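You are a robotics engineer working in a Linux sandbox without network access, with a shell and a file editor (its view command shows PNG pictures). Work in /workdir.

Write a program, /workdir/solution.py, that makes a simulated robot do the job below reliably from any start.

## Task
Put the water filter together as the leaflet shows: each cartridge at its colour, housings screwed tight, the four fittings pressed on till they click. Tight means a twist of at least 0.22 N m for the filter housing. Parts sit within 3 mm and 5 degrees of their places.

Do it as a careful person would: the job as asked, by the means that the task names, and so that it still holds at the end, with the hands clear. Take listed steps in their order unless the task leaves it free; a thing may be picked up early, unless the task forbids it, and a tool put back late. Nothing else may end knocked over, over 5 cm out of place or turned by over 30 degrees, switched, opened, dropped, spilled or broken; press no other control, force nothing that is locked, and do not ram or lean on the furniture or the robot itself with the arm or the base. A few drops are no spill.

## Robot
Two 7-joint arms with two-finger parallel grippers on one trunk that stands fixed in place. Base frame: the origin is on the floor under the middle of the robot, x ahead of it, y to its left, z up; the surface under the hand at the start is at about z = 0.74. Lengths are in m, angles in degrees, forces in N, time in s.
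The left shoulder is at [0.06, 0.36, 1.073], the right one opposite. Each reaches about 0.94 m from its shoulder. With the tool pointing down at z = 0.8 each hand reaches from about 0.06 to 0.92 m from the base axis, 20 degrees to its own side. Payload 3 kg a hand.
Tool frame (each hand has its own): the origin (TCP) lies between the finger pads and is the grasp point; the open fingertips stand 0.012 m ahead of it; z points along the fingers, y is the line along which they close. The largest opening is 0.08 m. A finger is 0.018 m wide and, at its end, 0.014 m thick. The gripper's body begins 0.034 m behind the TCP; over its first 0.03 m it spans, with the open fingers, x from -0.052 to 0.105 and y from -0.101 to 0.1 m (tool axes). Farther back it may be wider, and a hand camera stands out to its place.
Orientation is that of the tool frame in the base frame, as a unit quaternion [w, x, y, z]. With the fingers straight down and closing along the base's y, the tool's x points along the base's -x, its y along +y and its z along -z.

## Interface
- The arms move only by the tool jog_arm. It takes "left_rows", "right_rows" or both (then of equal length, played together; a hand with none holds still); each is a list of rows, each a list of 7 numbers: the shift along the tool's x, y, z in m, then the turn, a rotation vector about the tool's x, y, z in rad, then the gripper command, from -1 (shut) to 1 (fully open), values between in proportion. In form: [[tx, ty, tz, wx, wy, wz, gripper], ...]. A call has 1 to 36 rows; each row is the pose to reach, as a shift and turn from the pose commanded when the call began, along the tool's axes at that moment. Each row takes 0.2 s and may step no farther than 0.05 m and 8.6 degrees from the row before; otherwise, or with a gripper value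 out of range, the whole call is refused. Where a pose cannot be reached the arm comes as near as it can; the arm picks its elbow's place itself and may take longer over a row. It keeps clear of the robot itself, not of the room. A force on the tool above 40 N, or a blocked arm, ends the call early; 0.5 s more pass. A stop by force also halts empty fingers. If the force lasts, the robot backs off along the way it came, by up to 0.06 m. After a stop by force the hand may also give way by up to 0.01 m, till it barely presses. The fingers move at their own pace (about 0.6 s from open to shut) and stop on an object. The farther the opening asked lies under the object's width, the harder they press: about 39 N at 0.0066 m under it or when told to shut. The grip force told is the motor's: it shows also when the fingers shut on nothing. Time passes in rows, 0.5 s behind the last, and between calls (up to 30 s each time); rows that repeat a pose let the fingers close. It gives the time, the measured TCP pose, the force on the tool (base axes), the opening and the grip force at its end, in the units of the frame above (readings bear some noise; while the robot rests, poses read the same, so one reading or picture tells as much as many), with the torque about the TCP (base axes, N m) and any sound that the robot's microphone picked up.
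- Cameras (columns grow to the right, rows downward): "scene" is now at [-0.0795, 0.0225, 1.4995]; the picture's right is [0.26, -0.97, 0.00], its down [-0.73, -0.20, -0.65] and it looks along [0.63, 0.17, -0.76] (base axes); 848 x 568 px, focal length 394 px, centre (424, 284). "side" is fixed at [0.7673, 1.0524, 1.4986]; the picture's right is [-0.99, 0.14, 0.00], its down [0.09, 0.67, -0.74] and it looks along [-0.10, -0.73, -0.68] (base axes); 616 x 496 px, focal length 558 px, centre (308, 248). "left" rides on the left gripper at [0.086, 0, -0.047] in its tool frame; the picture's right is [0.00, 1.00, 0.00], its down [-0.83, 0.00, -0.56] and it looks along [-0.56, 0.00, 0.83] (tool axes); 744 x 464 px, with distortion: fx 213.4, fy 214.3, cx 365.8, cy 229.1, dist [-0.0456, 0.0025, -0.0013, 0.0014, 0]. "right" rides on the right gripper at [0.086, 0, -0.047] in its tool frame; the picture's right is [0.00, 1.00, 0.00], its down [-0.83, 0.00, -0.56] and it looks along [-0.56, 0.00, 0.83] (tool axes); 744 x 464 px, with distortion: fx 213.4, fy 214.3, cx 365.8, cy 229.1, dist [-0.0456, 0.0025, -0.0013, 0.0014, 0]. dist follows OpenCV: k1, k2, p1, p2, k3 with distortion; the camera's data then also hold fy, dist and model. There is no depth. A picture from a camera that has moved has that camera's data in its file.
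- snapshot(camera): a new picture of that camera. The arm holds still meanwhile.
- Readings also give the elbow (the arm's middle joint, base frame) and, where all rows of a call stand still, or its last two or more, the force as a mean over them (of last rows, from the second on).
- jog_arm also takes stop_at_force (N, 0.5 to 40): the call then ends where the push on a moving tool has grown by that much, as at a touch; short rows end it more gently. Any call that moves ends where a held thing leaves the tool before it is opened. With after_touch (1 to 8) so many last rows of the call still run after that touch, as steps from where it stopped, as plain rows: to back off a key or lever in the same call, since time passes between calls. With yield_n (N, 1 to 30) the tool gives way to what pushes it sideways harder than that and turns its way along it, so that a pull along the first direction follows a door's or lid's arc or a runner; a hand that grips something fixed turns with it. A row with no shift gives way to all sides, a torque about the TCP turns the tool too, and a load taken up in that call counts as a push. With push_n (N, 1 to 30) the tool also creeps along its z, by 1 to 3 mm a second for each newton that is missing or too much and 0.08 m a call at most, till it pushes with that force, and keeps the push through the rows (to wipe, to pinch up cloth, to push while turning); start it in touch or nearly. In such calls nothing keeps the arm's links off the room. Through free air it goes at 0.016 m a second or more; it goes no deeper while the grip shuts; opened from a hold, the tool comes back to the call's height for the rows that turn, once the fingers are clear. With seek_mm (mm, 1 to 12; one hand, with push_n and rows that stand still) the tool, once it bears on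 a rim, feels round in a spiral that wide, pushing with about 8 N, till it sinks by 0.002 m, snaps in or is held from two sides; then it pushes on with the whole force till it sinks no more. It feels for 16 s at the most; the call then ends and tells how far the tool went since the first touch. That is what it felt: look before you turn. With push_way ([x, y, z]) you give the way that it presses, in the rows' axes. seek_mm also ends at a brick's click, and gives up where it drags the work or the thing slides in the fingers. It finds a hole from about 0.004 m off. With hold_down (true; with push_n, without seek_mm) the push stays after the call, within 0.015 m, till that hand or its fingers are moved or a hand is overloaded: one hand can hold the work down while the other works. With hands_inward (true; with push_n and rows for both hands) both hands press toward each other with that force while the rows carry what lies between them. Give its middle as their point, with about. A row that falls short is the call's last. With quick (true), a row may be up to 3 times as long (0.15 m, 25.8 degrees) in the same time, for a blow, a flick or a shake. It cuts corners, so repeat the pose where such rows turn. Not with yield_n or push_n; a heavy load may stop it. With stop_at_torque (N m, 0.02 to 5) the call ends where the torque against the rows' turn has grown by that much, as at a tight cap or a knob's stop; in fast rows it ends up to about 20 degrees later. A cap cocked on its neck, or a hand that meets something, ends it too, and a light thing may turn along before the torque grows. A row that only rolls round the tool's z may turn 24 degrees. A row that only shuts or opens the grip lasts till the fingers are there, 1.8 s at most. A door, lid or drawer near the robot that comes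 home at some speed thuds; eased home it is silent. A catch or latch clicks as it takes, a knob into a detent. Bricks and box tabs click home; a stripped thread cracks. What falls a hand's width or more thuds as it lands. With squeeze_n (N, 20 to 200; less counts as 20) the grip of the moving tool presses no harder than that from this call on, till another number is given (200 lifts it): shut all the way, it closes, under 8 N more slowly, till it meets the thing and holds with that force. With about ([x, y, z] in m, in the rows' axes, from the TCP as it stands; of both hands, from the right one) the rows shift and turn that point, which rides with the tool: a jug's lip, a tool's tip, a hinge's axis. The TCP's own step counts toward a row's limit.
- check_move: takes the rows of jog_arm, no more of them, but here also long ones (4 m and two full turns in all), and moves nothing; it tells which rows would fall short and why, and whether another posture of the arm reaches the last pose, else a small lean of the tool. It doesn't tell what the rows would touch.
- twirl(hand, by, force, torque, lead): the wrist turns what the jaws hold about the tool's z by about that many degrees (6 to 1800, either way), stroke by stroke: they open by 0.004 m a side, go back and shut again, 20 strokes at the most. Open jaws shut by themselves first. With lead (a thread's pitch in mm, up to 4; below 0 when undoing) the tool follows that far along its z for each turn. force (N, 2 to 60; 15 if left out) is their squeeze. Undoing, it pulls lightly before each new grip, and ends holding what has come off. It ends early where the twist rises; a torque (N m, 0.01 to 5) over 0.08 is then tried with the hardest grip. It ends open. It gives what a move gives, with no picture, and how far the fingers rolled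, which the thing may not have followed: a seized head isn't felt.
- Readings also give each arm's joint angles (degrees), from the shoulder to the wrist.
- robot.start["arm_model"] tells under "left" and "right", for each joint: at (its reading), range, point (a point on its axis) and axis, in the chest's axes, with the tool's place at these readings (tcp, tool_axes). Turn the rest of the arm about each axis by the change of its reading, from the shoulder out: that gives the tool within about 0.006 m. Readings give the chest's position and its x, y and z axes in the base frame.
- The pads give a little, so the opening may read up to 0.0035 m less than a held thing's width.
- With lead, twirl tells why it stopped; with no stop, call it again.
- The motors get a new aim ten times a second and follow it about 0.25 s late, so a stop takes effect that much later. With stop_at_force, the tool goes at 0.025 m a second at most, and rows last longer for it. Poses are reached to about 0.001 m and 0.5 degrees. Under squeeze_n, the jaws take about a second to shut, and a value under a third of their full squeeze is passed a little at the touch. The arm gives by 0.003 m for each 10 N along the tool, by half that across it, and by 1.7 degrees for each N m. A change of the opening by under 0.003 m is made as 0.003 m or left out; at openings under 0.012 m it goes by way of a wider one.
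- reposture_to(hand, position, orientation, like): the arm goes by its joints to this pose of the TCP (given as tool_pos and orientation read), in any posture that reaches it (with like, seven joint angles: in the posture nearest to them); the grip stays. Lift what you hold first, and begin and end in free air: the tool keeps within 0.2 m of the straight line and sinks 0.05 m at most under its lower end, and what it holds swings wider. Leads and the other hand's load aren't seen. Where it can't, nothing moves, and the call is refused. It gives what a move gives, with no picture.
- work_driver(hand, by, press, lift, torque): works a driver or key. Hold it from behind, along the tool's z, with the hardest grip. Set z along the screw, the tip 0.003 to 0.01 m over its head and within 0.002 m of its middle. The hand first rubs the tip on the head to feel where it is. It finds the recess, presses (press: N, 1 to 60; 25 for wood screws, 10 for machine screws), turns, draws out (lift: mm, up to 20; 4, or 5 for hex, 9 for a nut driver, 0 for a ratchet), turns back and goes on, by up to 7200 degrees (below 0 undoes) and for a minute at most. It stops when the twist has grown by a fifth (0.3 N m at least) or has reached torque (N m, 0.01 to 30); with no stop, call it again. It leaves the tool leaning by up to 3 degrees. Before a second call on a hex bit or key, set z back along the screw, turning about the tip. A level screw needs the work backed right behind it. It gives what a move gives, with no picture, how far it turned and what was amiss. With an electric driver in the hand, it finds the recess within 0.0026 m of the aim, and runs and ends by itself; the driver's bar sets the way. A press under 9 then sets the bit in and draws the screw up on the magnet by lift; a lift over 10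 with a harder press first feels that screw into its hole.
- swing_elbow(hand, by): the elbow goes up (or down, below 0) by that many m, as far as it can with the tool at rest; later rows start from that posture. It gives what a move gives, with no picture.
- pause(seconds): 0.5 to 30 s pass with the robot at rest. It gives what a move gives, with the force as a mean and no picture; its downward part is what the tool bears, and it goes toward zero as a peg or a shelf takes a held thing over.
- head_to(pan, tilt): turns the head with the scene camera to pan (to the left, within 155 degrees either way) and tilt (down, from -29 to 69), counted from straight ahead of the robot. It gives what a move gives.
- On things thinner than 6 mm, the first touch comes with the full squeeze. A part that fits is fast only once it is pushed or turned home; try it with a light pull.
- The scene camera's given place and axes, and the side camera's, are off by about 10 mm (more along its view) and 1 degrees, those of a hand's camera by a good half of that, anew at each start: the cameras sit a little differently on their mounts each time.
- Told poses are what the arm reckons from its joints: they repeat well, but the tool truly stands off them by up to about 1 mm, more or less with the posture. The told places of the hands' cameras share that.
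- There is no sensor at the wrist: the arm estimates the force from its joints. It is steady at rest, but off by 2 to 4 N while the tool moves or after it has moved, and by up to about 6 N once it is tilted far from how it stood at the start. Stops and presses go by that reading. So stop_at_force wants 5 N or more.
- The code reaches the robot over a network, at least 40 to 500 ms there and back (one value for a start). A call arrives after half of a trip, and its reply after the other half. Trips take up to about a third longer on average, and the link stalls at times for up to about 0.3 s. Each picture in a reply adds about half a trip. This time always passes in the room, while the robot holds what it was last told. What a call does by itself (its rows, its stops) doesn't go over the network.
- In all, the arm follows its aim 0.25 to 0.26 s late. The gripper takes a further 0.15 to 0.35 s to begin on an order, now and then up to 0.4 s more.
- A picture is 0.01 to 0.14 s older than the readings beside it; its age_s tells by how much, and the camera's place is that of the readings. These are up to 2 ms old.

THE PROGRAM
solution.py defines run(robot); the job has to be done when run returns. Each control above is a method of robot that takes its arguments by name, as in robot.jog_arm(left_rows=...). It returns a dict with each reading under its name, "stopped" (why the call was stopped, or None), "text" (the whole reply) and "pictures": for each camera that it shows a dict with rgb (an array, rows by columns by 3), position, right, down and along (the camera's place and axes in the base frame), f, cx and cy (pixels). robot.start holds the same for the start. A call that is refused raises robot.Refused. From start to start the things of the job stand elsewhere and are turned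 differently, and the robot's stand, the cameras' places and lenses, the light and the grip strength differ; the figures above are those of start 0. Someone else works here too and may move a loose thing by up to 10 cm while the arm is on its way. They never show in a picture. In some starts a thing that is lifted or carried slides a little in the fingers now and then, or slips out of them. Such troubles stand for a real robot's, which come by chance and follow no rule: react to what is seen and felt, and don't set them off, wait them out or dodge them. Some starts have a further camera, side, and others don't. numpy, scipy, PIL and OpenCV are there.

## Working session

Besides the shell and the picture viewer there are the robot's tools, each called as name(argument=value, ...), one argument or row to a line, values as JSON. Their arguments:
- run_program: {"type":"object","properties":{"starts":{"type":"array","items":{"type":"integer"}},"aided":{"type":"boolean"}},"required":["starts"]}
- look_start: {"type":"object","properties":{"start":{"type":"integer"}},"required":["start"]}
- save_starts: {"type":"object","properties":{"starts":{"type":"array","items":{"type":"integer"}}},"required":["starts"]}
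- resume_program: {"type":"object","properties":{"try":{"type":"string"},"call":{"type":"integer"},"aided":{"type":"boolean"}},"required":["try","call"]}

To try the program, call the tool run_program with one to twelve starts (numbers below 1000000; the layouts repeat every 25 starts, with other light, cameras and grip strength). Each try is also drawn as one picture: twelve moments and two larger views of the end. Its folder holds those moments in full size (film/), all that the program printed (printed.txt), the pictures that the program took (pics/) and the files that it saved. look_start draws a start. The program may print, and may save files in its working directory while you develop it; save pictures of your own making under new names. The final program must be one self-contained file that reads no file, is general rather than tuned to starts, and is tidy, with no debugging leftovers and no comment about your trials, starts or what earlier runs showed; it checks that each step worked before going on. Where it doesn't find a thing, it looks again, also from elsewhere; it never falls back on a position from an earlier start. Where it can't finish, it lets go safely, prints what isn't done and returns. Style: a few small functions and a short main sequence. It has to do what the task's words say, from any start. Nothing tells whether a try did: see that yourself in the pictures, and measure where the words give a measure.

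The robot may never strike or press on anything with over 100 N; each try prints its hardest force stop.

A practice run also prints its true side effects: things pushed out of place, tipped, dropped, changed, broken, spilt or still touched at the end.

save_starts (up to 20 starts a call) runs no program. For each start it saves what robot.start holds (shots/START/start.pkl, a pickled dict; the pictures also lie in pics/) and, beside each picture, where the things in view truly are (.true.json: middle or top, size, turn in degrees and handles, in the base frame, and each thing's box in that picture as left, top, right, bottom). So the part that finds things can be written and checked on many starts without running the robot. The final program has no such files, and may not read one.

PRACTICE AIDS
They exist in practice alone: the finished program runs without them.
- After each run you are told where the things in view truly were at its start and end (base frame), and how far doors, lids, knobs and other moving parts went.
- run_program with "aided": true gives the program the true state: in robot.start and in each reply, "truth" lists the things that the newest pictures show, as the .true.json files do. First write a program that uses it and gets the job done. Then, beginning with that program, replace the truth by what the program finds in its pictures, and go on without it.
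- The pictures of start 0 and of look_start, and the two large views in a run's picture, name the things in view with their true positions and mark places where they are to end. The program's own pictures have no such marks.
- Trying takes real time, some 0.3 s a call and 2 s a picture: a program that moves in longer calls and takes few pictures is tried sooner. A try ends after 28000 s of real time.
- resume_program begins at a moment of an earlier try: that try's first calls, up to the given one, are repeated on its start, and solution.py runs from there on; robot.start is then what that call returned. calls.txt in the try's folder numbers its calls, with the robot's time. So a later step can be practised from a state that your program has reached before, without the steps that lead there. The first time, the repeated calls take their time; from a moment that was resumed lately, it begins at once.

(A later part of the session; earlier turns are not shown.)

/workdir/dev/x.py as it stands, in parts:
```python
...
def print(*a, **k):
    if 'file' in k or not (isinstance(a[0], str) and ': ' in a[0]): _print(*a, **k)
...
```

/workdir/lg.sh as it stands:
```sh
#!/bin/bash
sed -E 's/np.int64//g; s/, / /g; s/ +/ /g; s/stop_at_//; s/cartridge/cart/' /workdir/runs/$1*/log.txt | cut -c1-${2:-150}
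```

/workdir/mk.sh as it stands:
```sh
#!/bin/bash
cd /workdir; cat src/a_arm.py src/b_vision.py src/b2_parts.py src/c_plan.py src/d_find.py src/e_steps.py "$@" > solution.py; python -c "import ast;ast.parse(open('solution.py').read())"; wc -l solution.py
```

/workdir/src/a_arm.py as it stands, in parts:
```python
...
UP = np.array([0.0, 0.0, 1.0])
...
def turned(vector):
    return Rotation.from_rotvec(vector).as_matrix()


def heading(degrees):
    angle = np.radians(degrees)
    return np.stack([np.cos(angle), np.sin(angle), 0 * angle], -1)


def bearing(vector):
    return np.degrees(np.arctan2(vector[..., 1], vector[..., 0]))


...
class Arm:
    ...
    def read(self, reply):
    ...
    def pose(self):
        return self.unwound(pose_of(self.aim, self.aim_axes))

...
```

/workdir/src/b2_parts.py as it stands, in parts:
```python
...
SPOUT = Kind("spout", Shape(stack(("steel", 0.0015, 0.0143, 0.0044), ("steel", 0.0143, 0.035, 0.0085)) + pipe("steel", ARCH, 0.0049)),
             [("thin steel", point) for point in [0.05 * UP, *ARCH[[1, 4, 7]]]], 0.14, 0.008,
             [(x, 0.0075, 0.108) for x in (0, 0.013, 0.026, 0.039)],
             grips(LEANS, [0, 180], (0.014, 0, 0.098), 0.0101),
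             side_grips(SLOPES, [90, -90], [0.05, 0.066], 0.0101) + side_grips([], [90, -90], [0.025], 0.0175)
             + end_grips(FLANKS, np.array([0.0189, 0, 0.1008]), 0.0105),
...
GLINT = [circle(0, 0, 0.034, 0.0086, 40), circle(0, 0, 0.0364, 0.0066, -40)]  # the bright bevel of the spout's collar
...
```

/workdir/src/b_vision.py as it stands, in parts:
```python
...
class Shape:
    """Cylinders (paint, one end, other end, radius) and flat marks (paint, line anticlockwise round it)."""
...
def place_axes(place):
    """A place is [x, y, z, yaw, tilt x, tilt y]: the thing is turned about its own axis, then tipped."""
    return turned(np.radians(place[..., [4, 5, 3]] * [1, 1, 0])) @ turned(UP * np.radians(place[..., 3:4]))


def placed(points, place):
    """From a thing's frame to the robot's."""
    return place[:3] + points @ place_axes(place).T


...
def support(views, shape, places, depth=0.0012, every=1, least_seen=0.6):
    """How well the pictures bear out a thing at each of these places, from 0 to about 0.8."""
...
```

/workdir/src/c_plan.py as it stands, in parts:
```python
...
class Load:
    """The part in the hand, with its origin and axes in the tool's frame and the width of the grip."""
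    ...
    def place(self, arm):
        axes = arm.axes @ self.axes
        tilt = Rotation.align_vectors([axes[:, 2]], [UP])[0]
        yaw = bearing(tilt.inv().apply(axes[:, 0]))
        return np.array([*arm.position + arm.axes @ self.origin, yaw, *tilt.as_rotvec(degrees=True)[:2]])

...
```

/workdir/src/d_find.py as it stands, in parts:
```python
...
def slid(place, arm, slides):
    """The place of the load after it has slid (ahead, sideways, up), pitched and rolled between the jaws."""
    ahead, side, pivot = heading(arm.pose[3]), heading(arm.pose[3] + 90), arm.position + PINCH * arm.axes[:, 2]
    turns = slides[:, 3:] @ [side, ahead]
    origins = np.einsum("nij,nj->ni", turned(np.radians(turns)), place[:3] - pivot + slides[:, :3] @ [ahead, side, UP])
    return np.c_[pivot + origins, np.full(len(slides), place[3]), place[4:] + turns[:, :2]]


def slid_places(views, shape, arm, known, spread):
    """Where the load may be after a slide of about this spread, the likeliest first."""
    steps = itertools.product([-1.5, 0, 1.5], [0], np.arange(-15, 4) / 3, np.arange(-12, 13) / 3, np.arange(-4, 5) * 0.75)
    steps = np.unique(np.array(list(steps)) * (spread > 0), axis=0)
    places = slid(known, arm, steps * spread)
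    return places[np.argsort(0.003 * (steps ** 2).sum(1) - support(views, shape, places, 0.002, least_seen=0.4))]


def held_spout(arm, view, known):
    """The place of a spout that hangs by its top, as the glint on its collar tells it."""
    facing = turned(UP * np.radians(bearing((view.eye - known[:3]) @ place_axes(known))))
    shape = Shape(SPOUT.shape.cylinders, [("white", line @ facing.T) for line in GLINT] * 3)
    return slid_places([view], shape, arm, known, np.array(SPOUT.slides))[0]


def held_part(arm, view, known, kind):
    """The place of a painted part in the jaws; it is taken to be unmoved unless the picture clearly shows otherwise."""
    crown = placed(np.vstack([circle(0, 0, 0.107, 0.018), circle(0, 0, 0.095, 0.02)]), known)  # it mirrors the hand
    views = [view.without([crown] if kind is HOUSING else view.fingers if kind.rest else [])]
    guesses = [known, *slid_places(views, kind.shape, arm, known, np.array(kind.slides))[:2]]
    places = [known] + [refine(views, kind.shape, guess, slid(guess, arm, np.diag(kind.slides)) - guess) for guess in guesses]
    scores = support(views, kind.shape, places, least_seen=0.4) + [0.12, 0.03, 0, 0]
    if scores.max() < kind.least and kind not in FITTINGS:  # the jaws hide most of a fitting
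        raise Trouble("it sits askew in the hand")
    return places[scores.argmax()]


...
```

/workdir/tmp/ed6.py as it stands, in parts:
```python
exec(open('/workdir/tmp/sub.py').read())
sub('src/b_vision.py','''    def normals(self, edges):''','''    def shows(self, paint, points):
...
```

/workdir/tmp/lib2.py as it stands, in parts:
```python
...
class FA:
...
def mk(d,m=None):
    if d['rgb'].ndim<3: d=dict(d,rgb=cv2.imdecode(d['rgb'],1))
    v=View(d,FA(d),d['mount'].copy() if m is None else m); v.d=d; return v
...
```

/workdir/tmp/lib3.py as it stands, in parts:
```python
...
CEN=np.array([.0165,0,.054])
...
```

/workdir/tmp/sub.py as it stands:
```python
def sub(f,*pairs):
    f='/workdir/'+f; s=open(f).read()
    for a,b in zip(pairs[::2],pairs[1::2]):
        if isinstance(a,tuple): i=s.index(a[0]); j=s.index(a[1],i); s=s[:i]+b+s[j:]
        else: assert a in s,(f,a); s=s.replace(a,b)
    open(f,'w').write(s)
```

```bash
cd /workdir; cat > tmp/t26.py <<'E'
os_=__import__('os'); os_.environ['PATCH']='0'
exec(open('/workdir/tmp/lib3.py').read())
V=pickle.load(open('/workdir/tmp/VS.pkl','rb'))
def sp(views, shape, arm, known, spread, depth, pen):
    steps = itertools.product([-1.5, 0, 1.5], [0], np.arange(-15, 4) / 3, np.arange(-12, 13) / 3, np.arange(-4, 5) * 0.75)
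    steps = np.unique(np.array(list(steps)) * (spread > 0), axis=0)
    places = slid(known, arm, steps * spread)
    s=support(views, shape, places, depth, least_seen=0.4)
    return [places[np.argmin(p * (steps ** 2).sum(1) - s)] for p in pen]
for i in (0,2,4,6,57,63,73,74,75,78,82,93,100,119,120,121,124,128,129,132,138,140,142,143):
    r,d,h=V[i]; v=mk(d); arm=FA(d); p=Load(None,h['origin'],h['axes'],.01).place(arm); ah=heading(arm.pose[3])
    facing = turned(UP * np.radians(bearing((v.eye - p[:3]) @ place_axes(p))))
    shape = Shape(SPOUT.shape.cylinders, [("white", line @ facing.T) for line in GLINT] * 3)
    T=[t for t in d['truth'] or [] if t['name']=='spout']
    out=[]
    for depth in (.0012,.002):
        for q in sp([v],shape,arm,p,np.array(SPOUT.slides),depth,(.003,.005)):
            e=(placed(CEN,q)-T[0]['centre'])*1000 if T else np.full(3,np.nan)
            out.append('%5.1f %4.1f %4.1f e%3.0f %3.0f'%(1000*(q-p)[:3]@ah,1000*(q-p)[:3]@heading(arm.pose[3]+90),1000*(q-p)[2],e@ah,e[2]))
    print('%3d'%i,' | '.join(out))
E
time python tmp/t26.py
```

```text
  0   2.2  3.0 -3.7 e  0  -1 |   2.2  3.0 -3.7 e  0  -1 |   2.2  3.0 -3.7 e  0  -1 |   2.2  3.0 -3.7 e  0  -1
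  2  12.9  5.8 -0.8 e  2  -6 |   8.4  5.7  0.8 e  1  -3 |  12.9  5.8 -0.8 e  2  -6 |   6.4  4.2  0.9 e  2  -2
  4  -2.0 -0.0  2.8 e -5   3 |  -2.0 -0.0  2.8 e -5   3 |  -2.0 -0.0  2.8 e -5   3 |  -2.0 -0.0  2.8 e -5   3
  6  -4.1  0.0  0.5 e  0  -1 |  -4.1  0.0  0.5 e  0  -1 |  -4.1  0.0  0.5 e  0  -1 |  -4.1  0.0  0.5 e  0  -1
 57   4.3  1.5 -2.2 e -2  -1 |   4.3  1.5 -2.2 e -2  -1 |   4.3  1.5 -2.2 e -2  -1 |   4.3  1.5 -2.2 e -2  -1
 63   4.2  1.4 -0.2 e -2  -1 |   4.2  1.4 -0.2 e -2  -1 |   4.2  1.4 -0.2 e -2  -1 |   4.2  1.4 -0.2 e -2  -1
 73  -4.2 -0.0 -0.5 e -1   3 |  -4.2 -0.0 -0.5 e -1   3 |  -4.2 -0.0 -0.5 e -1   3 |  -4.2 -0.0 -0.5 e -1   3
 74 -14.9  0.0 -0.9 e -0   4 | -14.9  0.0 -0.9 e -0   4 | -10.9  0.0 -2.8 e  1   2 | -10.9  0.0 -2.8 e  1   2
 75 -10.8 -0.0 -1.8 e  1   3 | -10.8 -0.0 -1.8 e  1   3 | -10.8 -0.0 -1.8 e  1   3 | -10.8 -0.0 -1.8 e  1   3
 78   0.0  0.0  0.0 e  0  -0 |   0.0  0.0  0.0 e  0  -0 |   2.2  0.0 -2.0 e  3  -2 |   2.2  0.0 -2.0 e  3  -2
 82   2.0 -0.0  0.6 e  0  -0 |   2.0 -0.0  0.6 e  0  -0 |   2.0 -0.0  0.6 e  0  -0 |   2.0 -0.0  0.6 e  0  -0
 93   2.0 -1.4 -0.4 e -1   1 |   2.0 -1.4 -0.4 e -1   1 |   2.0 -1.4 -0.4 e -1   1 |  -0.0 -1.4 -1.0 e -1   1
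100   0.0 -1.4  0.0 e -1   1 |   0.0 -1.4  0.0 e -1   1 |   0.0 -1.4  0.0 e -1   1 |   0.0 -1.4  0.0 e -1   1
119   2.1 -0.0 -0.7 enan nan |   2.1 -0.0 -0.7 enan nan |   2.1 -0.0 -0.7 enan nan |   2.1 -0.0 -0.7 enan nan
120   2.1 -0.0  2.3 enan nan |   2.1 -0.0  2.3 enan nan |   2.1 -0.0  2.3 enan nan |   2.1 -0.0  2.3 enan nan
121   8.6 -1.5 -1.7 enan nan |   2.1 -0.0  2.2 enan nan |  11.0 -1.5 -3.3 enan nan |   2.1 -0.0  2.2 enan nan
124   0.0  0.0  0.0 enan nan |   0.0  0.0  0.0 enan nan |   0.0  0.0  0.0 enan nan |   0.0  0.0  0.0 enan nan
128   2.2 -0.0 -2.0 enan nan |   2.2 -0.0 -2.0 enan nan |   2.2 -0.0 -2.0 enan nan |   0.0  0.0  0.0 enan nan
129   0.1 -0.0 -1.8 enan nan |  -0.0 -1.4  0.0 enan nan |   0.1 -1.5 -1.8 enan nan |   0.1 -0.0 -1.8 enan nan
132 -17.1 -4.3  0.7 enan nan | -15.1 -1.4  0.2 enan nan | -17.1 -4.3  0.7 enan nan | -11.3 -1.5 -5.3 enan nan
138   0.0 -1.4  0.0 enan nan |   0.0 -1.4  0.0 enan nan |   0.0 -1.4  0.0 enan nan |   0.0 -1.4  0.0 enan nan
140  -2.1 -0.0  1.7 enan nan |  -2.1 -0.0  1.7 enan nan |   0.1 -1.4 -0.3 enan nan |   0.1 -1.4 -0.3 enan nan
142   2.1  0.0 -1.6 enan nan |   2.1  0.0 -1.6 enan nan |   2.1  0.0 -0.6 enan nan |   2.1  0.0 -0.6 enan nan
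143  -0.2 -0.0  2.3 enan nan |   2.1 -1.4  0.4 enan nan |   0.2 -1.4 -1.4 enan nan |   0.2 -1.4 -1.4 enan nan
real	0m49.489s
user	0m47.299s
sys	0m1.579s
```

```bash
cd /workdir; python - <<'E'
exec(open('tmp/sub.py').read())
sub('src/d_find.py','def slid_places(views, shape, arm, known, spread):','def slid_places(views, shape, arm, known, spread, doubt):',
 'np.argsort(0.003 * (steps ** 2)','np.argsort(doubt * (steps ** 2)',
 'np.array(SPOUT.slides))[0]','np.array(SPOUT.slides), 0.005)[0]',
 'np.array(kind.slides))[:2]]','np.array(kind.slides), 0.003)[:2]]')
E
./mk.sh dev/log.py; python tmp/chk.py
```

```text
1785 solution.py
undefined set()
```

run_program(
  starts=[110,111,112,113],
)

```text
start 110: the program ran to its end; ended at 3269 s after 1770 calls; force stops 4, the hardest at 58 N; side effects: wf spout on the floor; picture: runs/054_start110/film.png
truly, at the start (base frame, m): filter base middle [0.67, 0.291, 0.765], turned -134.0 degrees; housing seal middle [0.583, 0.391, 0.758], turned -127.0 degrees; sediment cartridge middle [0.794, 0.511, 0.785], turned -133.0 degrees; housing seal middle [0.536, 0.327, 0.758], turned -127.0 degrees; carbon cartridge middle [0.908, 0.528, 0.785], turned -165.0 degrees; housing seal middle [0.488, 0.262, 0.758], turned -127.0 degrees; mineral cartridge middle [0.857, 0.436, 0.785], turned -125.0 degrees; filter housing middle [0.523, 0.063, 0.794], turned -134.0 degrees; filter housing middle [0.388, 0.22, 0.794], turned -101.0 degrees; filter housing middle [0.396, 0.045, 0.794], turned -137.0 degrees; spout middle [0.808, 0.685, 0.801], turned -129.0 degrees; tap knob middle [0.719, 0.544, 0.758], turned -129.0 degrees; inlet elbow middle [0.781, 0.629, 0.766], turned -129.0 degrees; drain stopper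 middle [0.75, 0.583, 0.762], turned -129.0 degrees; feeder leaflet middle [0.651, -0.015, 0.873], turned 45.0 degrees; seal board middle [0.536, 0.327, 0.749], turned -126.0 degrees
truly, at the end (base frame, m): filter base middle [0.642, 0.295, 0.765], turned -134.0 degrees; housing seal middle [0.646, 0.298, 0.776], turned -136.0 degrees; sediment cartridge middle [0.707, 0.362, 0.819], turned -151.0 degrees; housing seal middle [0.585, 0.235, 0.776], turned -115.0 degrees; carbon cartridge middle [0.645, 0.298, 0.82], turned -162.0 degrees; housing seal middle [0.707, 0.361, 0.776], turned -117.0 degrees; mineral cartridge middle [0.585, 0.235, 0.819], turned 176.0 degrees; filter housing middle [0.645, 0.298, 0.832], turned -1.0 degrees; filter housing middle [0.584, 0.235, 0.832], turned 82.0 degrees; filter housing middle [0.706, 0.361, 0.832], turned 37.0 degrees; spout middle [0.127, 0.551, 0.008], turned -123.0 degrees; tap knob middle [0.515, 0.198, 0.784], turned -170.0 degrees; inlet elbow middle [0.767, 0.4, 0.792], turned -136.0 degrees; drain stopper middle [0.738, 0.428, 0.788], turned 128.0 degrees; seal board middle [0.536, 0.328, 0.749], turned -126.0 degrees; fittings board middle [0.77, 0.607, 0.751], turned -128.0 degrees
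elbow: stopped in row 17 (left hand): the held thing left the tool; the commanded pose is now the measured one
elbow: the grip missed
spout: it does not come into line
spout: it is not in sight
spout: it is not in sight
spout: it is not in sight
spout the spout could not be fitted
Stopped: the spout could not be fitted. Not done: spout
fitted 12

start 111: the program ran to its end; ended at 1043 s after 598 calls; force stops 4, the hardest at 49 N; side effects: none; picture: runs/054_start111/film.png
truly, at the start (base frame, m): filter base middle [0.668, 0.288, 0.765], turned -131.0 degrees; housing seal middle [0.604, 0.438, 0.758], turned -126.0 degrees; sediment cartridge middle [0.837, 0.451, 0.785], turned -132.0 degrees; housing seal middle [0.558, 0.373, 0.758], turned -126.0 degrees; carbon cartridge middle [0.891, 0.635, 0.785], turned -144.0 degrees; housing seal middle [0.511, 0.308, 0.758], turned -126.0 degrees; mineral cartridge middle [0.886, 0.504, 0.785], turned -107.0 degrees; filter housing middle [0.515, 0.064, 0.794], turned -148.0 degrees; filter housing middle [0.426, 0.207, 0.794], turned -138.0 degrees; filter housing middle [0.364, 0.144, 0.794], turned -112.0 degrees; spout middle [0.8, 0.634, 0.801], turned -143.0 degrees; tap knob middle [0.68, 0.519, 0.758], turned -143.0 degrees; inlet elbow middle [0.76, 0.587, 0.766], turned -143.0 degrees; drain stopper middle [0.719, 0.549, 0.762], turned -143.0 degrees; seal board middle [0.558, 0.373, 0.749], turned -125.0 degrees; feeder leaflet middle [0.651, -0.015, 0.873], turned 45.0 degrees
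truly, at the end (base frame, m): filter base middle [0.643, 0.291, 0.765], turned -131.0 degrees; housing seal middle [0.646, 0.294, 0.776], turned -132.0 degrees; sediment cartridge middle [0.704, 0.361, 0.819], turned 167.0 degrees; housing seal middle [0.704, 0.361, 0.776], turned -85.0 degrees; carbon cartridge middle [0.646, 0.294, 0.819], turned 135.0 degrees; housing seal middle [0.588, 0.228, 0.776], turned -113.0 degrees; mineral cartridge middle [0.589, 0.228, 0.819], turned -177.0 degrees; filter housing middle [0.646, 0.294, 0.832], turned -16.0 degrees; filter housing middle [0.588, 0.228, 0.832], turned 75.0 degrees; filter housing middle [0.703, 0.361, 0.832], turned 92.0 degrees; spout middle [0.543, 0.169, 0.828], turned -131.0 degrees; tap knob middle [0.521, 0.188, 0.784], turned 147.0 degrees; inlet elbow middle [0.762, 0.402, 0.792], turned -130.0 degrees; drain stopper middle [0.732, 0.429, 0.788], turned 127.0 degrees; seal board middle [0.56, 0.373, 0.749], turned -126.0 degrees; fittings board middle [0.743, 0.567, 0.751], turned -143.0 degrees
fitted 13

start 112: the program ran to its end; ended at 1066 s after 547 calls; force stops 3, the hardest at 51 N; side effects: none; picture: runs/054_start112/film.png
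truly, at the start (base frame, m): filter base middle [0.659, 0.297, 0.765], turned -133.0 degrees; housing seal middle [0.561, 0.405, 0.758], turned -132.0 degrees; sediment cartridge middle [0.805, 0.466, 0.785], turned -133.0 degrees; housing seal middle [0.508, 0.345, 0.758], turned -132.0 degrees; carbon cartridge middle [0.888, 0.516, 0.785], turned -158.0 degrees; housing seal middle [0.456, 0.284, 0.758], turned -132.0 degrees; mineral cartridge middle [0.865, 0.441, 0.785], turned -156.0 degrees; filter housing middle [0.518, 0.075, 0.794], turned -124.0 degrees; filter housing middle [0.393, 0.161, 0.794], turned -144.0 degrees; filter housing middle [0.389, 0.051, 0.794], turned -139.0 degrees; spout middle [0.795, 0.633, 0.801], turned -132.0 degrees; tap knob middle [0.7, 0.497, 0.758], turned -132.0 degrees; inlet elbow middle [0.765, 0.579, 0.766], turned -132.0 degrees; drain stopper middle [0.733, 0.534, 0.762], turned -132.0 degrees; feeder leaflet middle [0.651, -0.015, 0.873], turned 45.0 degrees; seal board middle [0.508, 0.345, 0.749], turned -131.0 degrees
truly, at the end (base frame, m): filter base middle [0.632, 0.3, 0.765], turned -133.0 degrees; housing seal middle [0.635, 0.303, 0.776], turned -140.0 degrees; sediment cartridge middle [0.695, 0.368, 0.819], turned -153.0 degrees; housing seal middle [0.576, 0.238, 0.776], turned -119.0 degrees; carbon cartridge middle [0.635, 0.303, 0.819], turned -137.0 degrees; housing seal middle [0.695, 0.368, 0.776], turned -73.0 degrees; mineral cartridge middle [0.576, 0.239, 0.819], turned 145.0 degrees; filter housing middle [0.635, 0.303, 0.832], turned 13.0 degrees; filter housing middle [0.575, 0.239, 0.832], turned 50.0 degrees; filter housing middle [0.695, 0.368, 0.832], turned 45.0 degrees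; spout middle [0.528, 0.181, 0.828], turned -133.0 degrees; tap knob middle [0.507, 0.201, 0.784], turned -62.0 degrees; inlet elbow middle [0.754, 0.408, 0.792], turned -134.0 degrees; drain stopper middle [0.724, 0.435, 0.788], turned 128.0 degrees; seal board middle [0.51, 0.346, 0.749], turned -132.0 degrees; fittings board middle [0.752, 0.557, 0.751], turned -132.0 degrees
fitted 13

start 113: the program ran to its end; ended at 1057 s after 600 calls; force stops 4, the hardest at 50 N; side effects: none; picture: runs/054_start113/film.png
truly, at the start (base frame, m): filter base middle [0.687, 0.29, 0.765], turned -139.0 degrees; housing seal middle [0.574, 0.379, 0.758], turned -144.0 degrees; sediment cartridge middle [0.886, 0.482, 0.785], turned -144.0 degrees; housing seal middle [0.51, 0.332, 0.758], turned -144.0 degrees; carbon cartridge middle [0.935, 0.605, 0.785], turned -118.0 degrees; housing seal middle [0.446, 0.284, 0.758], turned -144.0 degrees; mineral cartridge middle [0.844, 0.555, 0.785], turned -138.0 degrees; filter housing middle [0.538, 0.102, 0.794], turned -131.0 degrees; filter housing middle [0.38, 0.217, 0.794], turned -122.0 degrees; filter housing middle [0.333, 0.079, 0.794], turned -105.0 degrees; spout middle [0.768, 0.653, 0.801], turned -135.0 degrees; tap knob middle [0.665, 0.523, 0.758], turned -135.0 degrees; inlet elbow middle [0.735, 0.601, 0.766], turned -135.0 degrees; drain stopper middle [0.7, 0.558, 0.762], turned -135.0 degrees; feeder leaflet middle [0.651, -0.015, 0.873], turned 45.0 degrees; seal board middle [0.51, 0.331, 0.749], turned -143.0 degrees
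truly, at the end (base frame, m): filter base middle [0.66, 0.293, 0.765], turned -139.0 degrees; housing seal middle [0.73, 0.354, 0.776], turned -143.0 degrees; sediment cartridge middle [0.73, 0.354, 0.819], turned 164.0 degrees; housing seal middle [0.598, 0.237, 0.776], turned 177.0 degrees; carbon cartridge middle [0.663, 0.296, 0.819], turned 122.0 degrees; housing seal middle [0.664, 0.296, 0.776], turned -94.0 degrees; mineral cartridge middle [0.598, 0.238, 0.819], turned -179.0 degrees; filter housing middle [0.663, 0.296, 0.832], turned 3.0 degrees; filter housing middle [0.729, 0.354, 0.832], turned 80.0 degrees; filter housing middle [0.597, 0.238, 0.832], turned 129.0 degrees; spout middle [0.544, 0.185, 0.828], turned -139.0 degrees; tap knob middle [0.525, 0.207, 0.784], turned 146.0 degrees; inlet elbow middle [0.793, 0.387, 0.792], turned -139.0 degrees; drain stopper middle [0.766, 0.418, 0.788], turned 124.0 degrees; seal board middle [0.51, 0.332, 0.749], turned -143.0 degrees; fittings board middle [0.721, 0.58, 0.751], turned -135.0 degrees
fitted 13
```

```bash
cd /workdir; ./lg.sh 054_start110 | awk '/===== elbow/{f=1} f' | cut -c1-200 | head -150
```

```text
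 443 730 ===== elbow [0.158 -0.0223 0 90] [41.0 34.0 29.0]
 443 730 plan [-90.0 15.0 0.006 0.0 0.031 0.028 0.0 0.0] pick [52.0 15.0] [0.7488 0.5840 0.7480 -60 0 0] swing 0 4s
 448 743 sight elbow ok [0.7845 0.6255 0.7480 140 0 0] [0.42] 
 450 744 sight elbow ok [0.7850 0.6261 0.7480 141 0 0] [0.51] 
 455 752 taken 0.0281 0.0281 dz 0.1
 458 762 !! {} the held thing left the tool; the comman [] [0.752 0.579 0.813] [-2.9 1.2 1.2] 0.0
 458 762 TROUBLE <run_path>.Trouble: stopped in row 17 (left hand): the held thing left
 464 771 base ok [0.6458 0.2984 0.774 46.0138] [0.43] 
 464 771 HUNT elbow
 478 791 sight elbow ok [0.7507 0.5822 0.7541 306 15 -6] [0.46 0.44 0.55] 
 478 791 found [0.7507 0.5822 0.7541 306 15 -6] 11s
 478 791 plan [90.0 15.0 0.006 0.0 0.031 0.028 0.0 0.0] pick [37.0 29.0] False swing 0 4s
 483 811 sight elbow ok [0.7519 0.5828 0.7541 305 15 -6] [0.45] 
 485 812 sight elbow ok [0.7550 0.5851 0.7541 300 15 -6] [0.51] 
 489 818 TROUBLE <run_path>.Trouble: the grip missed
 495 827 base ok [0.646 0.2984 0.774 46.0563] [0.46] 
 495 827 HUNT elbow
 509 848 sight elbow ok [0.7506 0.5819 0.7544 305 14 -5] [0.55 0.42 0.56] 
 509 848 found [0.7506 0.5819 0.7544 305 14 -5] 11s
 509 848 plan [90.0 -5.0 0.006 0.0 0.031 0.028 0.0 0.0] pick [36.0 7.0] [0.7488 0.5840 0.7480 -80 0 0] swing 0 4s
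 512 865 sight elbow ok [0.7510 0.5817 0.7544 306 14 -5] [0.45] 
 514 866 sight elbow ok [0.7516 0.5821 0.7544 304 14 -5] [0.42] 
 519 874 taken 0.0299 0.0299 dz 0.2
 523 878 sight board ok [0.7662 0.6040 0.7480 54 0 0] [0.74] 
 523 878 load ok ([0.28] '') 0.0299 
 525 882 press 8 left 10.3
 528 887 press 5 left 10.4
 531 892 press 5 left 10.6
 534 898 press 5 left 10.5
 537 902 press 5 left 9.9
 538 904 press 8 left 9.9
 541 909 press 5 left 10.1
 544 914 press 5 left 10.3
 547 920 press 5 left 3.1
 548 922 press 8 left 3.0
 548 922 felt at [0.0 -2.6]
 550 924 plan [90.0 20.0 0.006 0.0 0.031 0.028 0.0 0.0] pick [10.0 20.0] False swing 0 0s
 554 929 sight elbow ok [0.7497 0.5823 0.7480 -82 0 0] [0.5] 
 556 930 sight elbow ok [0.7495 0.5825 0.7480 -84 0 0] [0.59] 
 561 938 taken 0.0281 0.0281 dz 0.2
 566 947 load ok ([0.32] '') 0.0281 
 566 947 base ok [0.6455 0.2981 0.774 46.072] [0.39] 
 570 951 load ok ([0.36] '') 0.0281 
 570 951 base ok [0.6452 0.2972 0.774 46.1694] [0.38] 
 572 956 press 8 left 0.7
 573 959 !! {'force': 33} the force on the tool changed by as much ['heard: snap'] [0.768 0.4 0.805] [-2.4 0.6 4.4] 0.0281
 573 959 press 33 left -0.5
 575 962 ===== knob [-0.162 0.0238 0 0] [45.0 43.0 27.0]
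 575 962 plan [0.0 0.0 0.0 0.0 0.018 0.024 0.0 0.0] pick [-70.0 0.0] False 1s
 579 969 sight knob ok [0.7179 0.5445 0.7485 0 0 0] [0.8] 
 581 971 sight knob ok [0.7177 0.5445 0.7485 0 0 0] [0.84] 
 586 978 taken 0.0241 0.0241 dz 0.2
 590 988 load ok ([0.64] '') 0.0241 
 590 988 base ok [0.6444 0.2992 0.774 46.235] [0.6] 
 593 991 load ok ([0.35] '') 0.0241 
 593 991 base ok [0.6442 0.2995 0.774 46.2259] [0.75] 
 595 996 press 8 left 2.0
 596 999 !! {'force': 33} the force on the tool changed by as much ['heard: snap'] [0.516 0.199 0.787] [-2.3 0.1 2.1] 0.0245
 596 999 press 33 left -5.6
 598 1002 ===== spout [-0.162 -0.022 0 90] [40.0 43.0 36.0]
 598 1002 plan [180.0 0.0 0.014 0.0 0.098 0.01 0.0 0.0] pick [-38.0 5.0] False swing 0 0s
 602 1008 sight board ok [0.7675 0.6035 0.7480 51 0 0] [0.72] 
 602 1008 spout True False [0.8221 0.6719 0.7480 142 -3 -4] [0.5] 
 604 1010 sight board ok [0.7677 0.6037 0.7480 52 0 0] [0.7] 
 604 1010 spout True False [0.8221 0.6722 0.7480 142 -3 -4] [0.49] 
 609 1018 taken 0.0101 0.0097 dz 0.2
 614 1028 load SLID ([0.15] '') 0.0097 [0.4683 0.2419 0.7696 136 6 7]
 614 1028 base ok [0.6446 0.2993 0.774 46.2157] [0.47] 
 618 1034 load SLID ([0.14] '') 0.0097 [0.5520 0.1639 0.8005 136 -3 -1]
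 618 1034 base ok [0.6441 0.2987 0.774 46.2432] [0.49] 
 620 1036 load SLID ([0.19] '') 0.0097 [0.5443 0.1699 0.8041 136 1 2]
 620 1036 base ok [0.644 0.299 0.774 46.2827] [0.53] 
 622 1038 load SLID ([0.22] '') 0.0094 [0.5470 0.1679 0.7979 136 0 1]
 622 1038 base ok [0.6437 0.2989 0.774 46.2856] [0.53] 
 624 1040 load SLID ([0.18] '') 0.0094 [0.5496 0.1654 0.8015 136 -2 -1]
 624 1040 base ok [0.6437 0.2986 0.774 46.3058] [0.52] 
 626 1042 load SLID ([0.21] '') 0.0094 [0.5437 0.1691 0.8048 136 1 3]
 626 1042 base ok [0.6437 0.2989 0.774 46.2753] [0.52] 
 626 1042 TROUBLE <run_path>.Trouble: it does not come into line
 632 1058 press 8 left 21.4
 635 1063 press 5 left 21.3
 638 1068 press 5 left 20.6
 639 1069 press 8 left 20.3
 642 1073 press 5 left 20.4
 643 1075 press 8 left 20.2
 646 1080 press 5 left 20.2
 647 1081 press 8 left 20.0
 650 1086 press 5 left 19.9
 653 1090 press 5 left 19.7
 654 1092 press 8 left 19.5
 657 1096 press 5 left 19.5
 658 1097 press 8 left 19.1
 661 1102 press 5 left 18.8
 662 1103 press 8 left 18.5
 665 1108 press 5 left 18.5
 666 1109 press 8 left 18.1
 669 1114 press 5 left 18.0
 670 1115 press 8 left 16.7
 673 1122 press 5 left 5.2
 674 1124 press 8 left 4.7
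 674 1124 felt at [-4.5 2.6]
 676 1126 !! {} ['heard: thud'] [0.804 0.692 0.914] [-1.1 0.8 1.3] 0.0194
 680 1132 base ok [0.6443 0.2988 0.774 46.2201] [0.63] 
 680 1132 HUNT spout
 683 1137 sight board ok [0.7672 0.6057 0.7480 52 0 0] [0.6] 
 683 1137 spout False False [0.8200 0.6769 0.7527 142 -4 -3] [0.02] 
 683 1137 spout False True [0.8200 0.6769 0.7527 142 -4 -3] [0.02] 
 695 1162 sight spout NO [0.6376 0.3578 0.7855 -34 -60 40] [0.1 0.16 0.23] 
 708 1183 sight spout NO [0.6298 0.3576 0.7975 -34 -60 40] [0.13 0.19 0.12] 
 718 1202 sight spout NO [0.6814 0.4008 0.7675 -26 -65 32] [0.06 0.14 0.06] 
 730 1222 sight spout NONE
 734 1231 sight board ok [0.7678 0.6063 0.7480 52 0 0] [0.7] 
 734 1231 spout False False [0.8200 0.6769 0.7527 142 -4 -3] [0.06] 
 734 1231 spout False True [0.8200 0.6769 0.7527 142 -4 -3] [0.06] 
 746 1256 sight spout NO [0.6357 0.3586 0.7975 -34 -60 40] [0.14 0.18 0.18] 
 757 1277 sight spout NO [0.6299 0.3519 0.7975 -34 -60 40] [0.13 0.12 0.11] 
 768 1298 sight spout NO [0.6033 0.3344 0.7735 -26 -65 32] [0.18 0.05 -0.0] 
 779 1317 sight spout NONE
 783 1324 sight board ok [0.7663 0.6067 0.7480 52 0 0] [0.76] 
 783 1324 spout False False [0.8200 0.6769 0.7527 142 -4 -3] [-0.02] 
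 783 1324 spout False True [0.8200 0.6769 0.7527 142 -4 -3] [-0.02] 
 794 1347 sight spout NO [0.6382 0.3715 0.7915 -42 -54 48] [0.17 0.17 0.19] 
 804 1366 sight spout NONE
 808 1372 sight board NO [0.7663 0.6067 0.7480 52 0 0] [0.0] 
 808 1372 sight board NONE
 808 1372 spout False False [0.8200 0.6769 0.7527 142 -4 -3] [0.0] 
 808 1372 spout False True [0.8200 0.6769 0.7527 142 -4 -3] [0.0] 
 818 1396 sight spout NO [0.6044 0.3437 0.7915 -26 -65 32] [0.15 0.06 0.03] 
 829 1415 sight spout NO [0.6371 0.3551 0.7975 -34 -60 40] [0.12 0.12 0.18] 
 841 1435 sight spout NO [0.6355 0.3543 0.7975 -34 -60 40] [0.11 0.18 0.23] 
 853 1454 sight spout NO [0.5414 0.2868 0.7882 314 58 -60] [0.26 0.02 0.14] 
 857 1462 sight board ok [0.7670 0.6054 0.7480 52 0 0] [0.82] 
 857 1462 spout False False [0.8200 0.6769 0.7527 142 -4 -3] [-0.0] 
 857 1462 spout False True [0.8200 0.6769 0.7527 142 -4 -3] [-0.0] 
 869 1488 sight spout NO [0.6342 0.3569 0.7975 -34 -60 40] [0.11 0.13 0.16] 
 881 1507 sight spout NO [0.5944 0.3342 0.7879 314 65 -68] [0.15 0.08 0.1] 
 893 1529 sight spout NONE
 905 1548 sight spout NONE
 909 1555 sight board ok [0.7668 0.6044 0.7480 52 0 0] [0.85] 
 909 1555 spout False False [0.8200 0.6769 0.7527 142 -4 -3] [-0.03] 
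 909 1555 spout False True [0.8200 0.6769 0.7527 142 -4 -3] [-0.03] 
 920 1579 sight spout NO [0.9308 0.4096 0.7638 -34 -78 53] [0.16 0.16 0.17] 
 932 1600 sight spout NO [0.9636 0.7984 0.7555 166 70 -17] [0.13 0.0 0.08] 
 935 1606 sight board ok [0.7664 0.6057 0.7480 52 0 0] [0.57] 
 935 1606 spout False False [0.8200 0.6769 0.7527 142 -4 -3] [0.0] 
 935 1606 spout False True [0.8200 0.6769 0.7527 142 -4 -3] [0.0] 
 946 1630 sight spout NO [0.7726 0.3799 0.7975 226 -50 -52] [0.03 0.06 0.17] 
 959 1651 sight spout NONE
 971 1670 sight spout NO [0.5805 0.3396 0.8007 322 83 -65] [0.14 0.06 0.09] 
 975 1678 sight board ok [0.7657 0.6070 0.7480 52 0 0] [0.74] 
```

```bash
cd /workdir; for s in 110 111 112 113; do echo == $s; grep -h "stroke\|tight" runs/054_start$s/log.txt | cut -c1-60 | tr '\n' ';' | cut -c1-900; echo; done
```

```text
== 110
 249  401   stroke 115.6 z 0.8683 True -0.07; 254  412   stroke 101.9 z 0.8675 False -0.71; 259  418   stroke 1.1 z 0.8696 False -0.87; 261  421   tight True 915; 322  526   stroke 115.8 z 0.8685 True -0.07; 327  538   stroke 101.2 z 0.8686 False -0.47; 332  544   stroke 1.3 z 0.8699 False -0.86; 334  547   tight True 914; 394  653   stroke 115.9 z 0.8683 True -0.09; 399  664   stroke 94.3 z 0.8683 False -0.72; 404  671   stroke 5.0 z 0.8699 False 0.03; 411  681   tight True 912;

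== 111
 261  454   stroke 115.7 z 0.8688 True 0.11; 266  466   stroke 103.4 z 0.8686 False 0.31; 271  474   stroke 1.5 z 0.8697 False -0.06; 273  477   tight True 916; 334  586   stroke 115.7 z 0.8688 True 0.02; 339  598   stroke 96.6 z 0.8690 False -0.78; 344  605   stroke 1.2 z 0.8696 False -0.36; 346  608   tight True 910; 406  720   stroke 115.7 z 0.8686 True 0.06; 411  732   stroke 93.5 z 0.8688 False -0.33; 416  739   stroke 0.9 z 0.8701 False -0.25; 423  750   tight True 906;

== 112
 247  475   stroke 116.1 z 0.8684 True -0.08; 252  487   stroke 96.1 z 0.8691 False -0.64; 257  495   stroke 0.8 z 0.8698 False -0.11; 259  498   tight True 909; 320  622   stroke 116.2 z 0.8691 True -0.15; 325  636   stroke 95.4 z 0.8686 False -0.31; 330  644   stroke 4.4 z 0.8699 False -0.85; 332  647   tight True 911; 392  774   stroke 115.9 z 0.8693 True -0.23; 397  787   stroke 94.9 z 0.8693 False -0.21; 402  795   stroke 2.5 z 0.8702 False -0.44; 409  806   tight True 910;

== 113
 274  479   stroke 115.9 z 0.8689 True -0.04; 279  491   stroke 96.5 z 0.8688 False -0.05; 284  498   stroke 4.8 z 0.8692 False -0.3; 286  501   tight True 913; 347  613   stroke 116.2 z 0.8693 True 0.08; 352  625   stroke 103.8 z 0.8700 True 0.07; 357  634   stroke 12.0 z 0.8697 True -0.02; 370  652   stroke 12.3 z 0.8687 False -0.17; 375  658   stroke 1.4 z 0.8700 False -0.51; 377  661   tight True 941; 437  773   stroke 115.6 z 0.8692 True 0.07; 442  784   stroke 95.0 z 0.8689 False 0.04; 447  792   stroke 3.6 z 0.8703 False -0.6; 454  802   tight True 911;
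```

```bash
cd /workdir; ls -la --time-style=full-iso runs/054_start11*/log.txt runs/054_start11*/film.png; for s in 111 112 113; do echo == $s; ./lg.sh 054_start$s | awk '/===== spout/{f=1} f' | cut -c1-160 | grep -v "base ok\|board ok"; done; for r in runs/052_start*; do echo $r; ./lg.sh $(basename $r) | awk '/===== spout/{f=1} f' | grep "taken\|load\|felt\|press" | head -8 | cut -c1-100; done; cat tmp/lib3.py; cat tmp/t7.py
```

```text
-rw-r--r-- 1 agent agent 2001906 1970-01-01 00:00:00.000000000 +0000 runs/054_start110/film.png
-rw-r--r-- 1 agent agent   28914 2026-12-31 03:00:32.764689581 +0000 runs/054_start110/log.txt
-rw-r--r-- 1 agent agent 2020976 1970-01-01 00:00:00.000000000 +0000 runs/054_start111/film.png
-rw-r--r-- 1 agent agent   12402 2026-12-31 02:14:30.704573082 +0000 runs/054_start111/log.txt
-rw-r--r-- 1 agent agent 2019733 1970-01-01 00:00:00.000000000 +0000 runs/054_start112/film.png
-rw-r--r-- 1 agent agent   12158 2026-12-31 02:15:49.656576412 +0000 runs/054_start112/log.txt
-rw-r--r-- 1 agent agent 1947631 1970-01-01 00:00:00.000000000 +0000 runs/054_start113/film.png
-rw-r--r-- 1 agent agent   12828 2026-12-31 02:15:35.257322862 +0000 runs/054_start113/log.txt
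== 111
 570 991 ===== spout [-0.162 -0.022 0 90] [22.0 23.0 37.0]
 570 991 plan [180.0 0.0 0.014 0.0 0.098 0.01 0.0 0.0] pick [-52.0 5.0] False swing 0 0s
 574 998 spout True False [0.8108 0.6185 0.7480 128 -4 -3] [0.46] 
 576 1000 spout True False [0.8103 0.6186 0.7480 128 -4 -3] [0.39] 
 581 1009 taken 0.01 0.01 dz -0.2
 586 1019 load ok ([0.35] '') 0.01 
 590 1025 load ok ([0.36] '') 0.01 
 592 1031 press 8 left 1.0
 593 1034 !! {'force': 33} the force on the tool changed by as much ['heard: snap'] [0.544 0.168 0.868] [-2.7 -0.1 2.2] 0.0106
 593 1034 press 33 left -3.9
== 112
 517 1005 ===== spout [-0.162 -0.022 0 90] [33.0 42.0 141.0]
 517 1005 plan [180.0 0.0 0.014 0.0 0.098 0.01 0.0 0.0] pick [-42.0 5.0] False swing 0 1s
 517 1005 UNTWIST [32.9 32.0 1.0 115.5 140.7 -32.6 -72.6]
 518 1007 SHORT untwist _untw2 [0.51 0.2 0.87 40.25 20.4] for [0.51 0.2 1.08 40.06 20.28] [50.0 30.0 -21.0 114.0 164.0 -33.0 -95.0] row 2 (row 2: join
 519 1008 SHORT untwist _untw2 [0.5 0.24 0.9 39.95 20.73] for [0.45 0.45 1.12 40.25 20.4] [51.0 23.0 -27.0 119.0 164.0 -33.0 -99.0] row 2 (row 2: join
 520 1013 now [-14.4 -28.1 1.2 139.5 0.7 68.5 -13.6] [0.45 0.45 1.12 0.114 0.114]
 523 1019 spout True False [0.8085 0.6199 0.7480 138 -3 -4] [0.42] 
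 525 1021 spout True False [0.8085 0.6204 0.7480 138 -3 -4] [0.38] 
 530 1030 taken 0.0101 0.0101 dz -0.5
 535 1041 load SLID ([0.24] '') 0.0101 [0.4726 0.2308 0.7655 137 -1 -0]
 539 1047 load ok ([0.3] '') 0.0101 
 541 1053 press 8 left -0.2
 542 1057 !! {'force': 33} the force on the tool changed by as much ['heard: snap'] [0.53 0.179 0.869] [-2.4 -2.5 2.6] 0.0101
 542 1057 press 33 left -4.5
== 113
 572 1004 ===== spout [-0.162 -0.022 0 90] [14.0 20.0 40.0]
 572 1004 plan [180.0 0.0 0.014 0.0 0.098 0.01 0.0 0.0] pick [-45.0 5.0] False swing 0 0s
 576 1011 spout True False [0.7811 0.6399 0.7480 135 -4 -4] [0.38] 
 578 1013 spout True False [0.7809 0.6405 0.7480 135 -4 -4] [0.34] 
 583 1021 taken 0.0103 0.0103 dz 0.4
 588 1032 load SLID ([0.29] '') 0.0103 [0.4926 0.2448 0.7638 131 0 0]
 592 1038 load ok ([0.26] '') 0.0103 
 594 1044 press 8 left 2.8
 595 1048 !! {'force': 33} the force on the tool changed by as much ['heard: snap'] [0.548 0.182 0.866] [-4.8 0.3 0.5] 0.011
 595 1048 press 33 left -4.6
runs/052_start100
 635 980 taken 0.0102 0.0102 dz 0.2
 640 991 load SLID ([0.31] '') 0.0102 [0.4798 0.2354 0.7608 129 -0 -0]
 644 995 load ok ([0.35] '') 0.0102 
 646 999 press 8 left 11.5
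 649 1003 press 5 left 11.4
 652 1008 press 5 left 11.4
 655 1012 press 5 left 11.5
 658 1017 press 5 left 11.4
runs/052_start101
 516 1000 taken 0.01 0.01 dz 0.1
 521 1011 load SLID ([0.22] '') 0.01 [0.4764 0.2108 0.7612 139 -1 -2]
 525 1017 load SLID ([0.32] '') 0.0096 [0.5464 0.1505 0.8016 139 -1 -1]
 527 1019 load ok ([0.31] '') 0.0096 
 529 1024 press 8 left 14.2
 532 1028 press 5 left 14.1
 535 1034 press 5 left 14.1
 538 1038 press 5 left 14.1
runs/052_start102
 581 1133 taken 0.0099 0.0099 dz 0.3
 586 1143 load SLID ([0.11] '') 0.0099 [0.5120 0.4910 0.7605 69 -1 0]
 590 1149 load ok ([0.39] '') 0.0099 
 592 1155 press 8 left -1.5
 593 1157 press 33 left -3.8
runs/052_start103
 529 903 taken 0.0101 0.0101 dz 0.2
 534 914 load ok ([0.28] '') 0.0101 
 538 918 load ok ([0.32] '') 0.0101 
 540 923 press 8 left 0.6
 541 927 press 33 left -7.1
runs/052_start104
 625 1103 taken 0.01 0.01 dz -0.1
 695 1267 taken 0.0177 0.0177 dz 0.3
 701 1281 load ok ([0.27] '') 0.0177 
 703 1287 press 8 left -2.5
1170 2442 taken 0.01 0.01 dz 1.9
1174 2450 load ok ([0.11] '') 0.01 
1178 2456 load SLID ([0.08] '') 0.0097 [0.5198 0.1421 0.8095 -50 -12 14]
1181 2459 load ok ([0.18] '') 0.0097 
runs/052_start105
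 508 1014 taken 0.0101 0.0101 dz 0.4
 513 1026 load SLID ([0.25] '') 0.0101 [0.4702 0.2433 0.7623 129 -2 -1]
 517 1032 load ok ([0.35] '') 0.0101 
 519 1037 press 8 left 12.1
 522 1042 press 5 left 12.2
 525 1048 press 5 left 12.1
 528 1054 press 5 left 12.1
 531 1059 press 5 left 12.2
runs/052_start106
 608 1020 taken 0.0101 0.0101 dz 0.2
 613 1030 load SLID ([0.23] '') 0.0101 [0.5119 0.2147 0.7559 133 -10 -9]
 617 1035 load ok ([0.28] '') 0.0101 
 620 1042 press 8 left 2.1
 622 1047 press 33 left -9.2
 624 1051 press 33 left -6.5
 628 1057 load SLID ([0.19] '') 0.0101 [0.4901 0.2369 0.7688 133 4 4]
 631 1060 load ok ([0.22] '') 0.0101 
runs/052_start107
 630 1061 taken 0.0099 0.0099 dz -0.4
 635 1071 load ok ([0.21] '') 0.0099 
 639 1076 load ok ([0.32] '') 0.0099 
 641 1080 press 8 left 0.0
 642 1083 press 33 left -2.9
runs/052_start108
 574 1061 taken 0.0101 0.0101 dz 0.4
 579 1072 load ok ([0.3] '') 0.0101 
 583 1077 load ok ([0.26] '') 0.0101 
 585 1083 press 8 left 0.7
 586 1086 press 33 left -4.8
runs/052_start109
 541 1001 taken 0.0102 0.0102 dz 0.5
 546 1012 load ok ([0.29] '') 0.0099 
 550 1017 load ok ([0.33] '') 0.0099 
 552 1023 press 8 left 0.8
 553 1026 press 33 left -1.2
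runs/052_start90
 681 1306 taken 0.0101 0.0101 dz -1.0
 686 1317 load ok ([0.3] '') 0.0101 
 690 1322 load ok ([0.3] '') 0.0101 
 692 1328 press 8 left 1.0
 693 1332 press 33 left -1.9
runs/052_start93
 538 940 taken 0.0101 0.0101 dz -0.4
 543 950 load ok ([0.29] '') 0.0101 
 547 955 load ok ([0.32] '') 0.0101 
 549 960 press 8 left 0.7
 550 963 press 33 left -2.0
exec(open('/workdir/tmp/lib2.py').read())
CFG=dict(w=.4,deep=None)
def contrast(self, edges, paints, depth):
    middle, inward = self.normals(edges)
    scale=self.focal[0] / np.linalg.norm(edges[..., 0, :] - self.eye, axis=-1)
    reach = np.maximum(depth * scale, 1.5); steel=(paints == STEEL).any()
    rin=np.maximum(CFG['deep']*scale,1.5) if steel and CFG['deep'] else reach
    inside, outside = self.index(middle + inward * rin[..., None]), self.index(middle - inward * reach[..., None])
    contrast = self.paints[(paints, *inside)] - self.paints[(paints, *outside)]
    if steel:
        contrast = CFG['w'] * contrast + (1-CFG['w']) * (self.streaks[self.index(middle)] * (inward @ [1, -1j]) ** 2).real
    seen = self.free[inside] * self.free[outside]
    return seen * contrast, seen
if os.environ.get('PATCH','1')=='1': View.contrast=contrast
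CEN=np.array([.0165,0,.054])
def cem(views,shape,place,spread,rounds=10,n=300,depth=.0012,seed=0):
    rng=np.random.default_rng(seed); mid=shape.rims[:,:3].mean(0)
    mean=np.r_[placed(mid,place),place[3:]]; cov=np.diag(np.square(spread))
    for _ in range(rounds):
        S=np.vstack([mean,rng.multivariate_normal(mean,cov,n)]); P=S.copy(); P[:,:3]-=place_axes(S)@mid
        sc=support(views,shape,P,depth); top=S[np.argsort(-sc)[:n//10]]
        cov=.6*(top-mean).T@(top-mean)/len(top)+.25*cov; mean=top.mean(0)
    return P[sc.argmax()],sc.max()
def cases():
    V=pickle.load(open('/workdir/tmp/VL.pkl','rb')); C={}
    for r,d,t in V:
        if t['centre'][2]>.7: C.setdefault((r,tuple(np.round(t['centre'],3)),t['tilt']),[]).append(d)
    return C
def inview(d,c):
    q=(np.array(c)-d['position']); z=q@d['along']
    return z>0 and abs(q@d['right']/z)<1.3 and abs(q@d['down']/z)<.8 and np.linalg.norm(q[:2])<.36
exec(open('/workdir/tmp/lib2.py').read())
ims=[]
for a in sys.argv[1:]:
    r,n=a.split(':'); D=loadrun(r); d=D[min(D,key=lambda k:abs(k-int(n)))]; v=mk(d); k=KINDS[d['part']]; p=d['load'] if d['load'] is not None else d['place']
    v=v.without(v.fingers); print(a,d['n'],support([v],k.shape,p,least_seen=.4),pose_of(*d['tool']))
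    ims.append(draw(v,[(k.shape,p)],3,k.cloud(p).mean(0),150))
sheet(ims,4)
```

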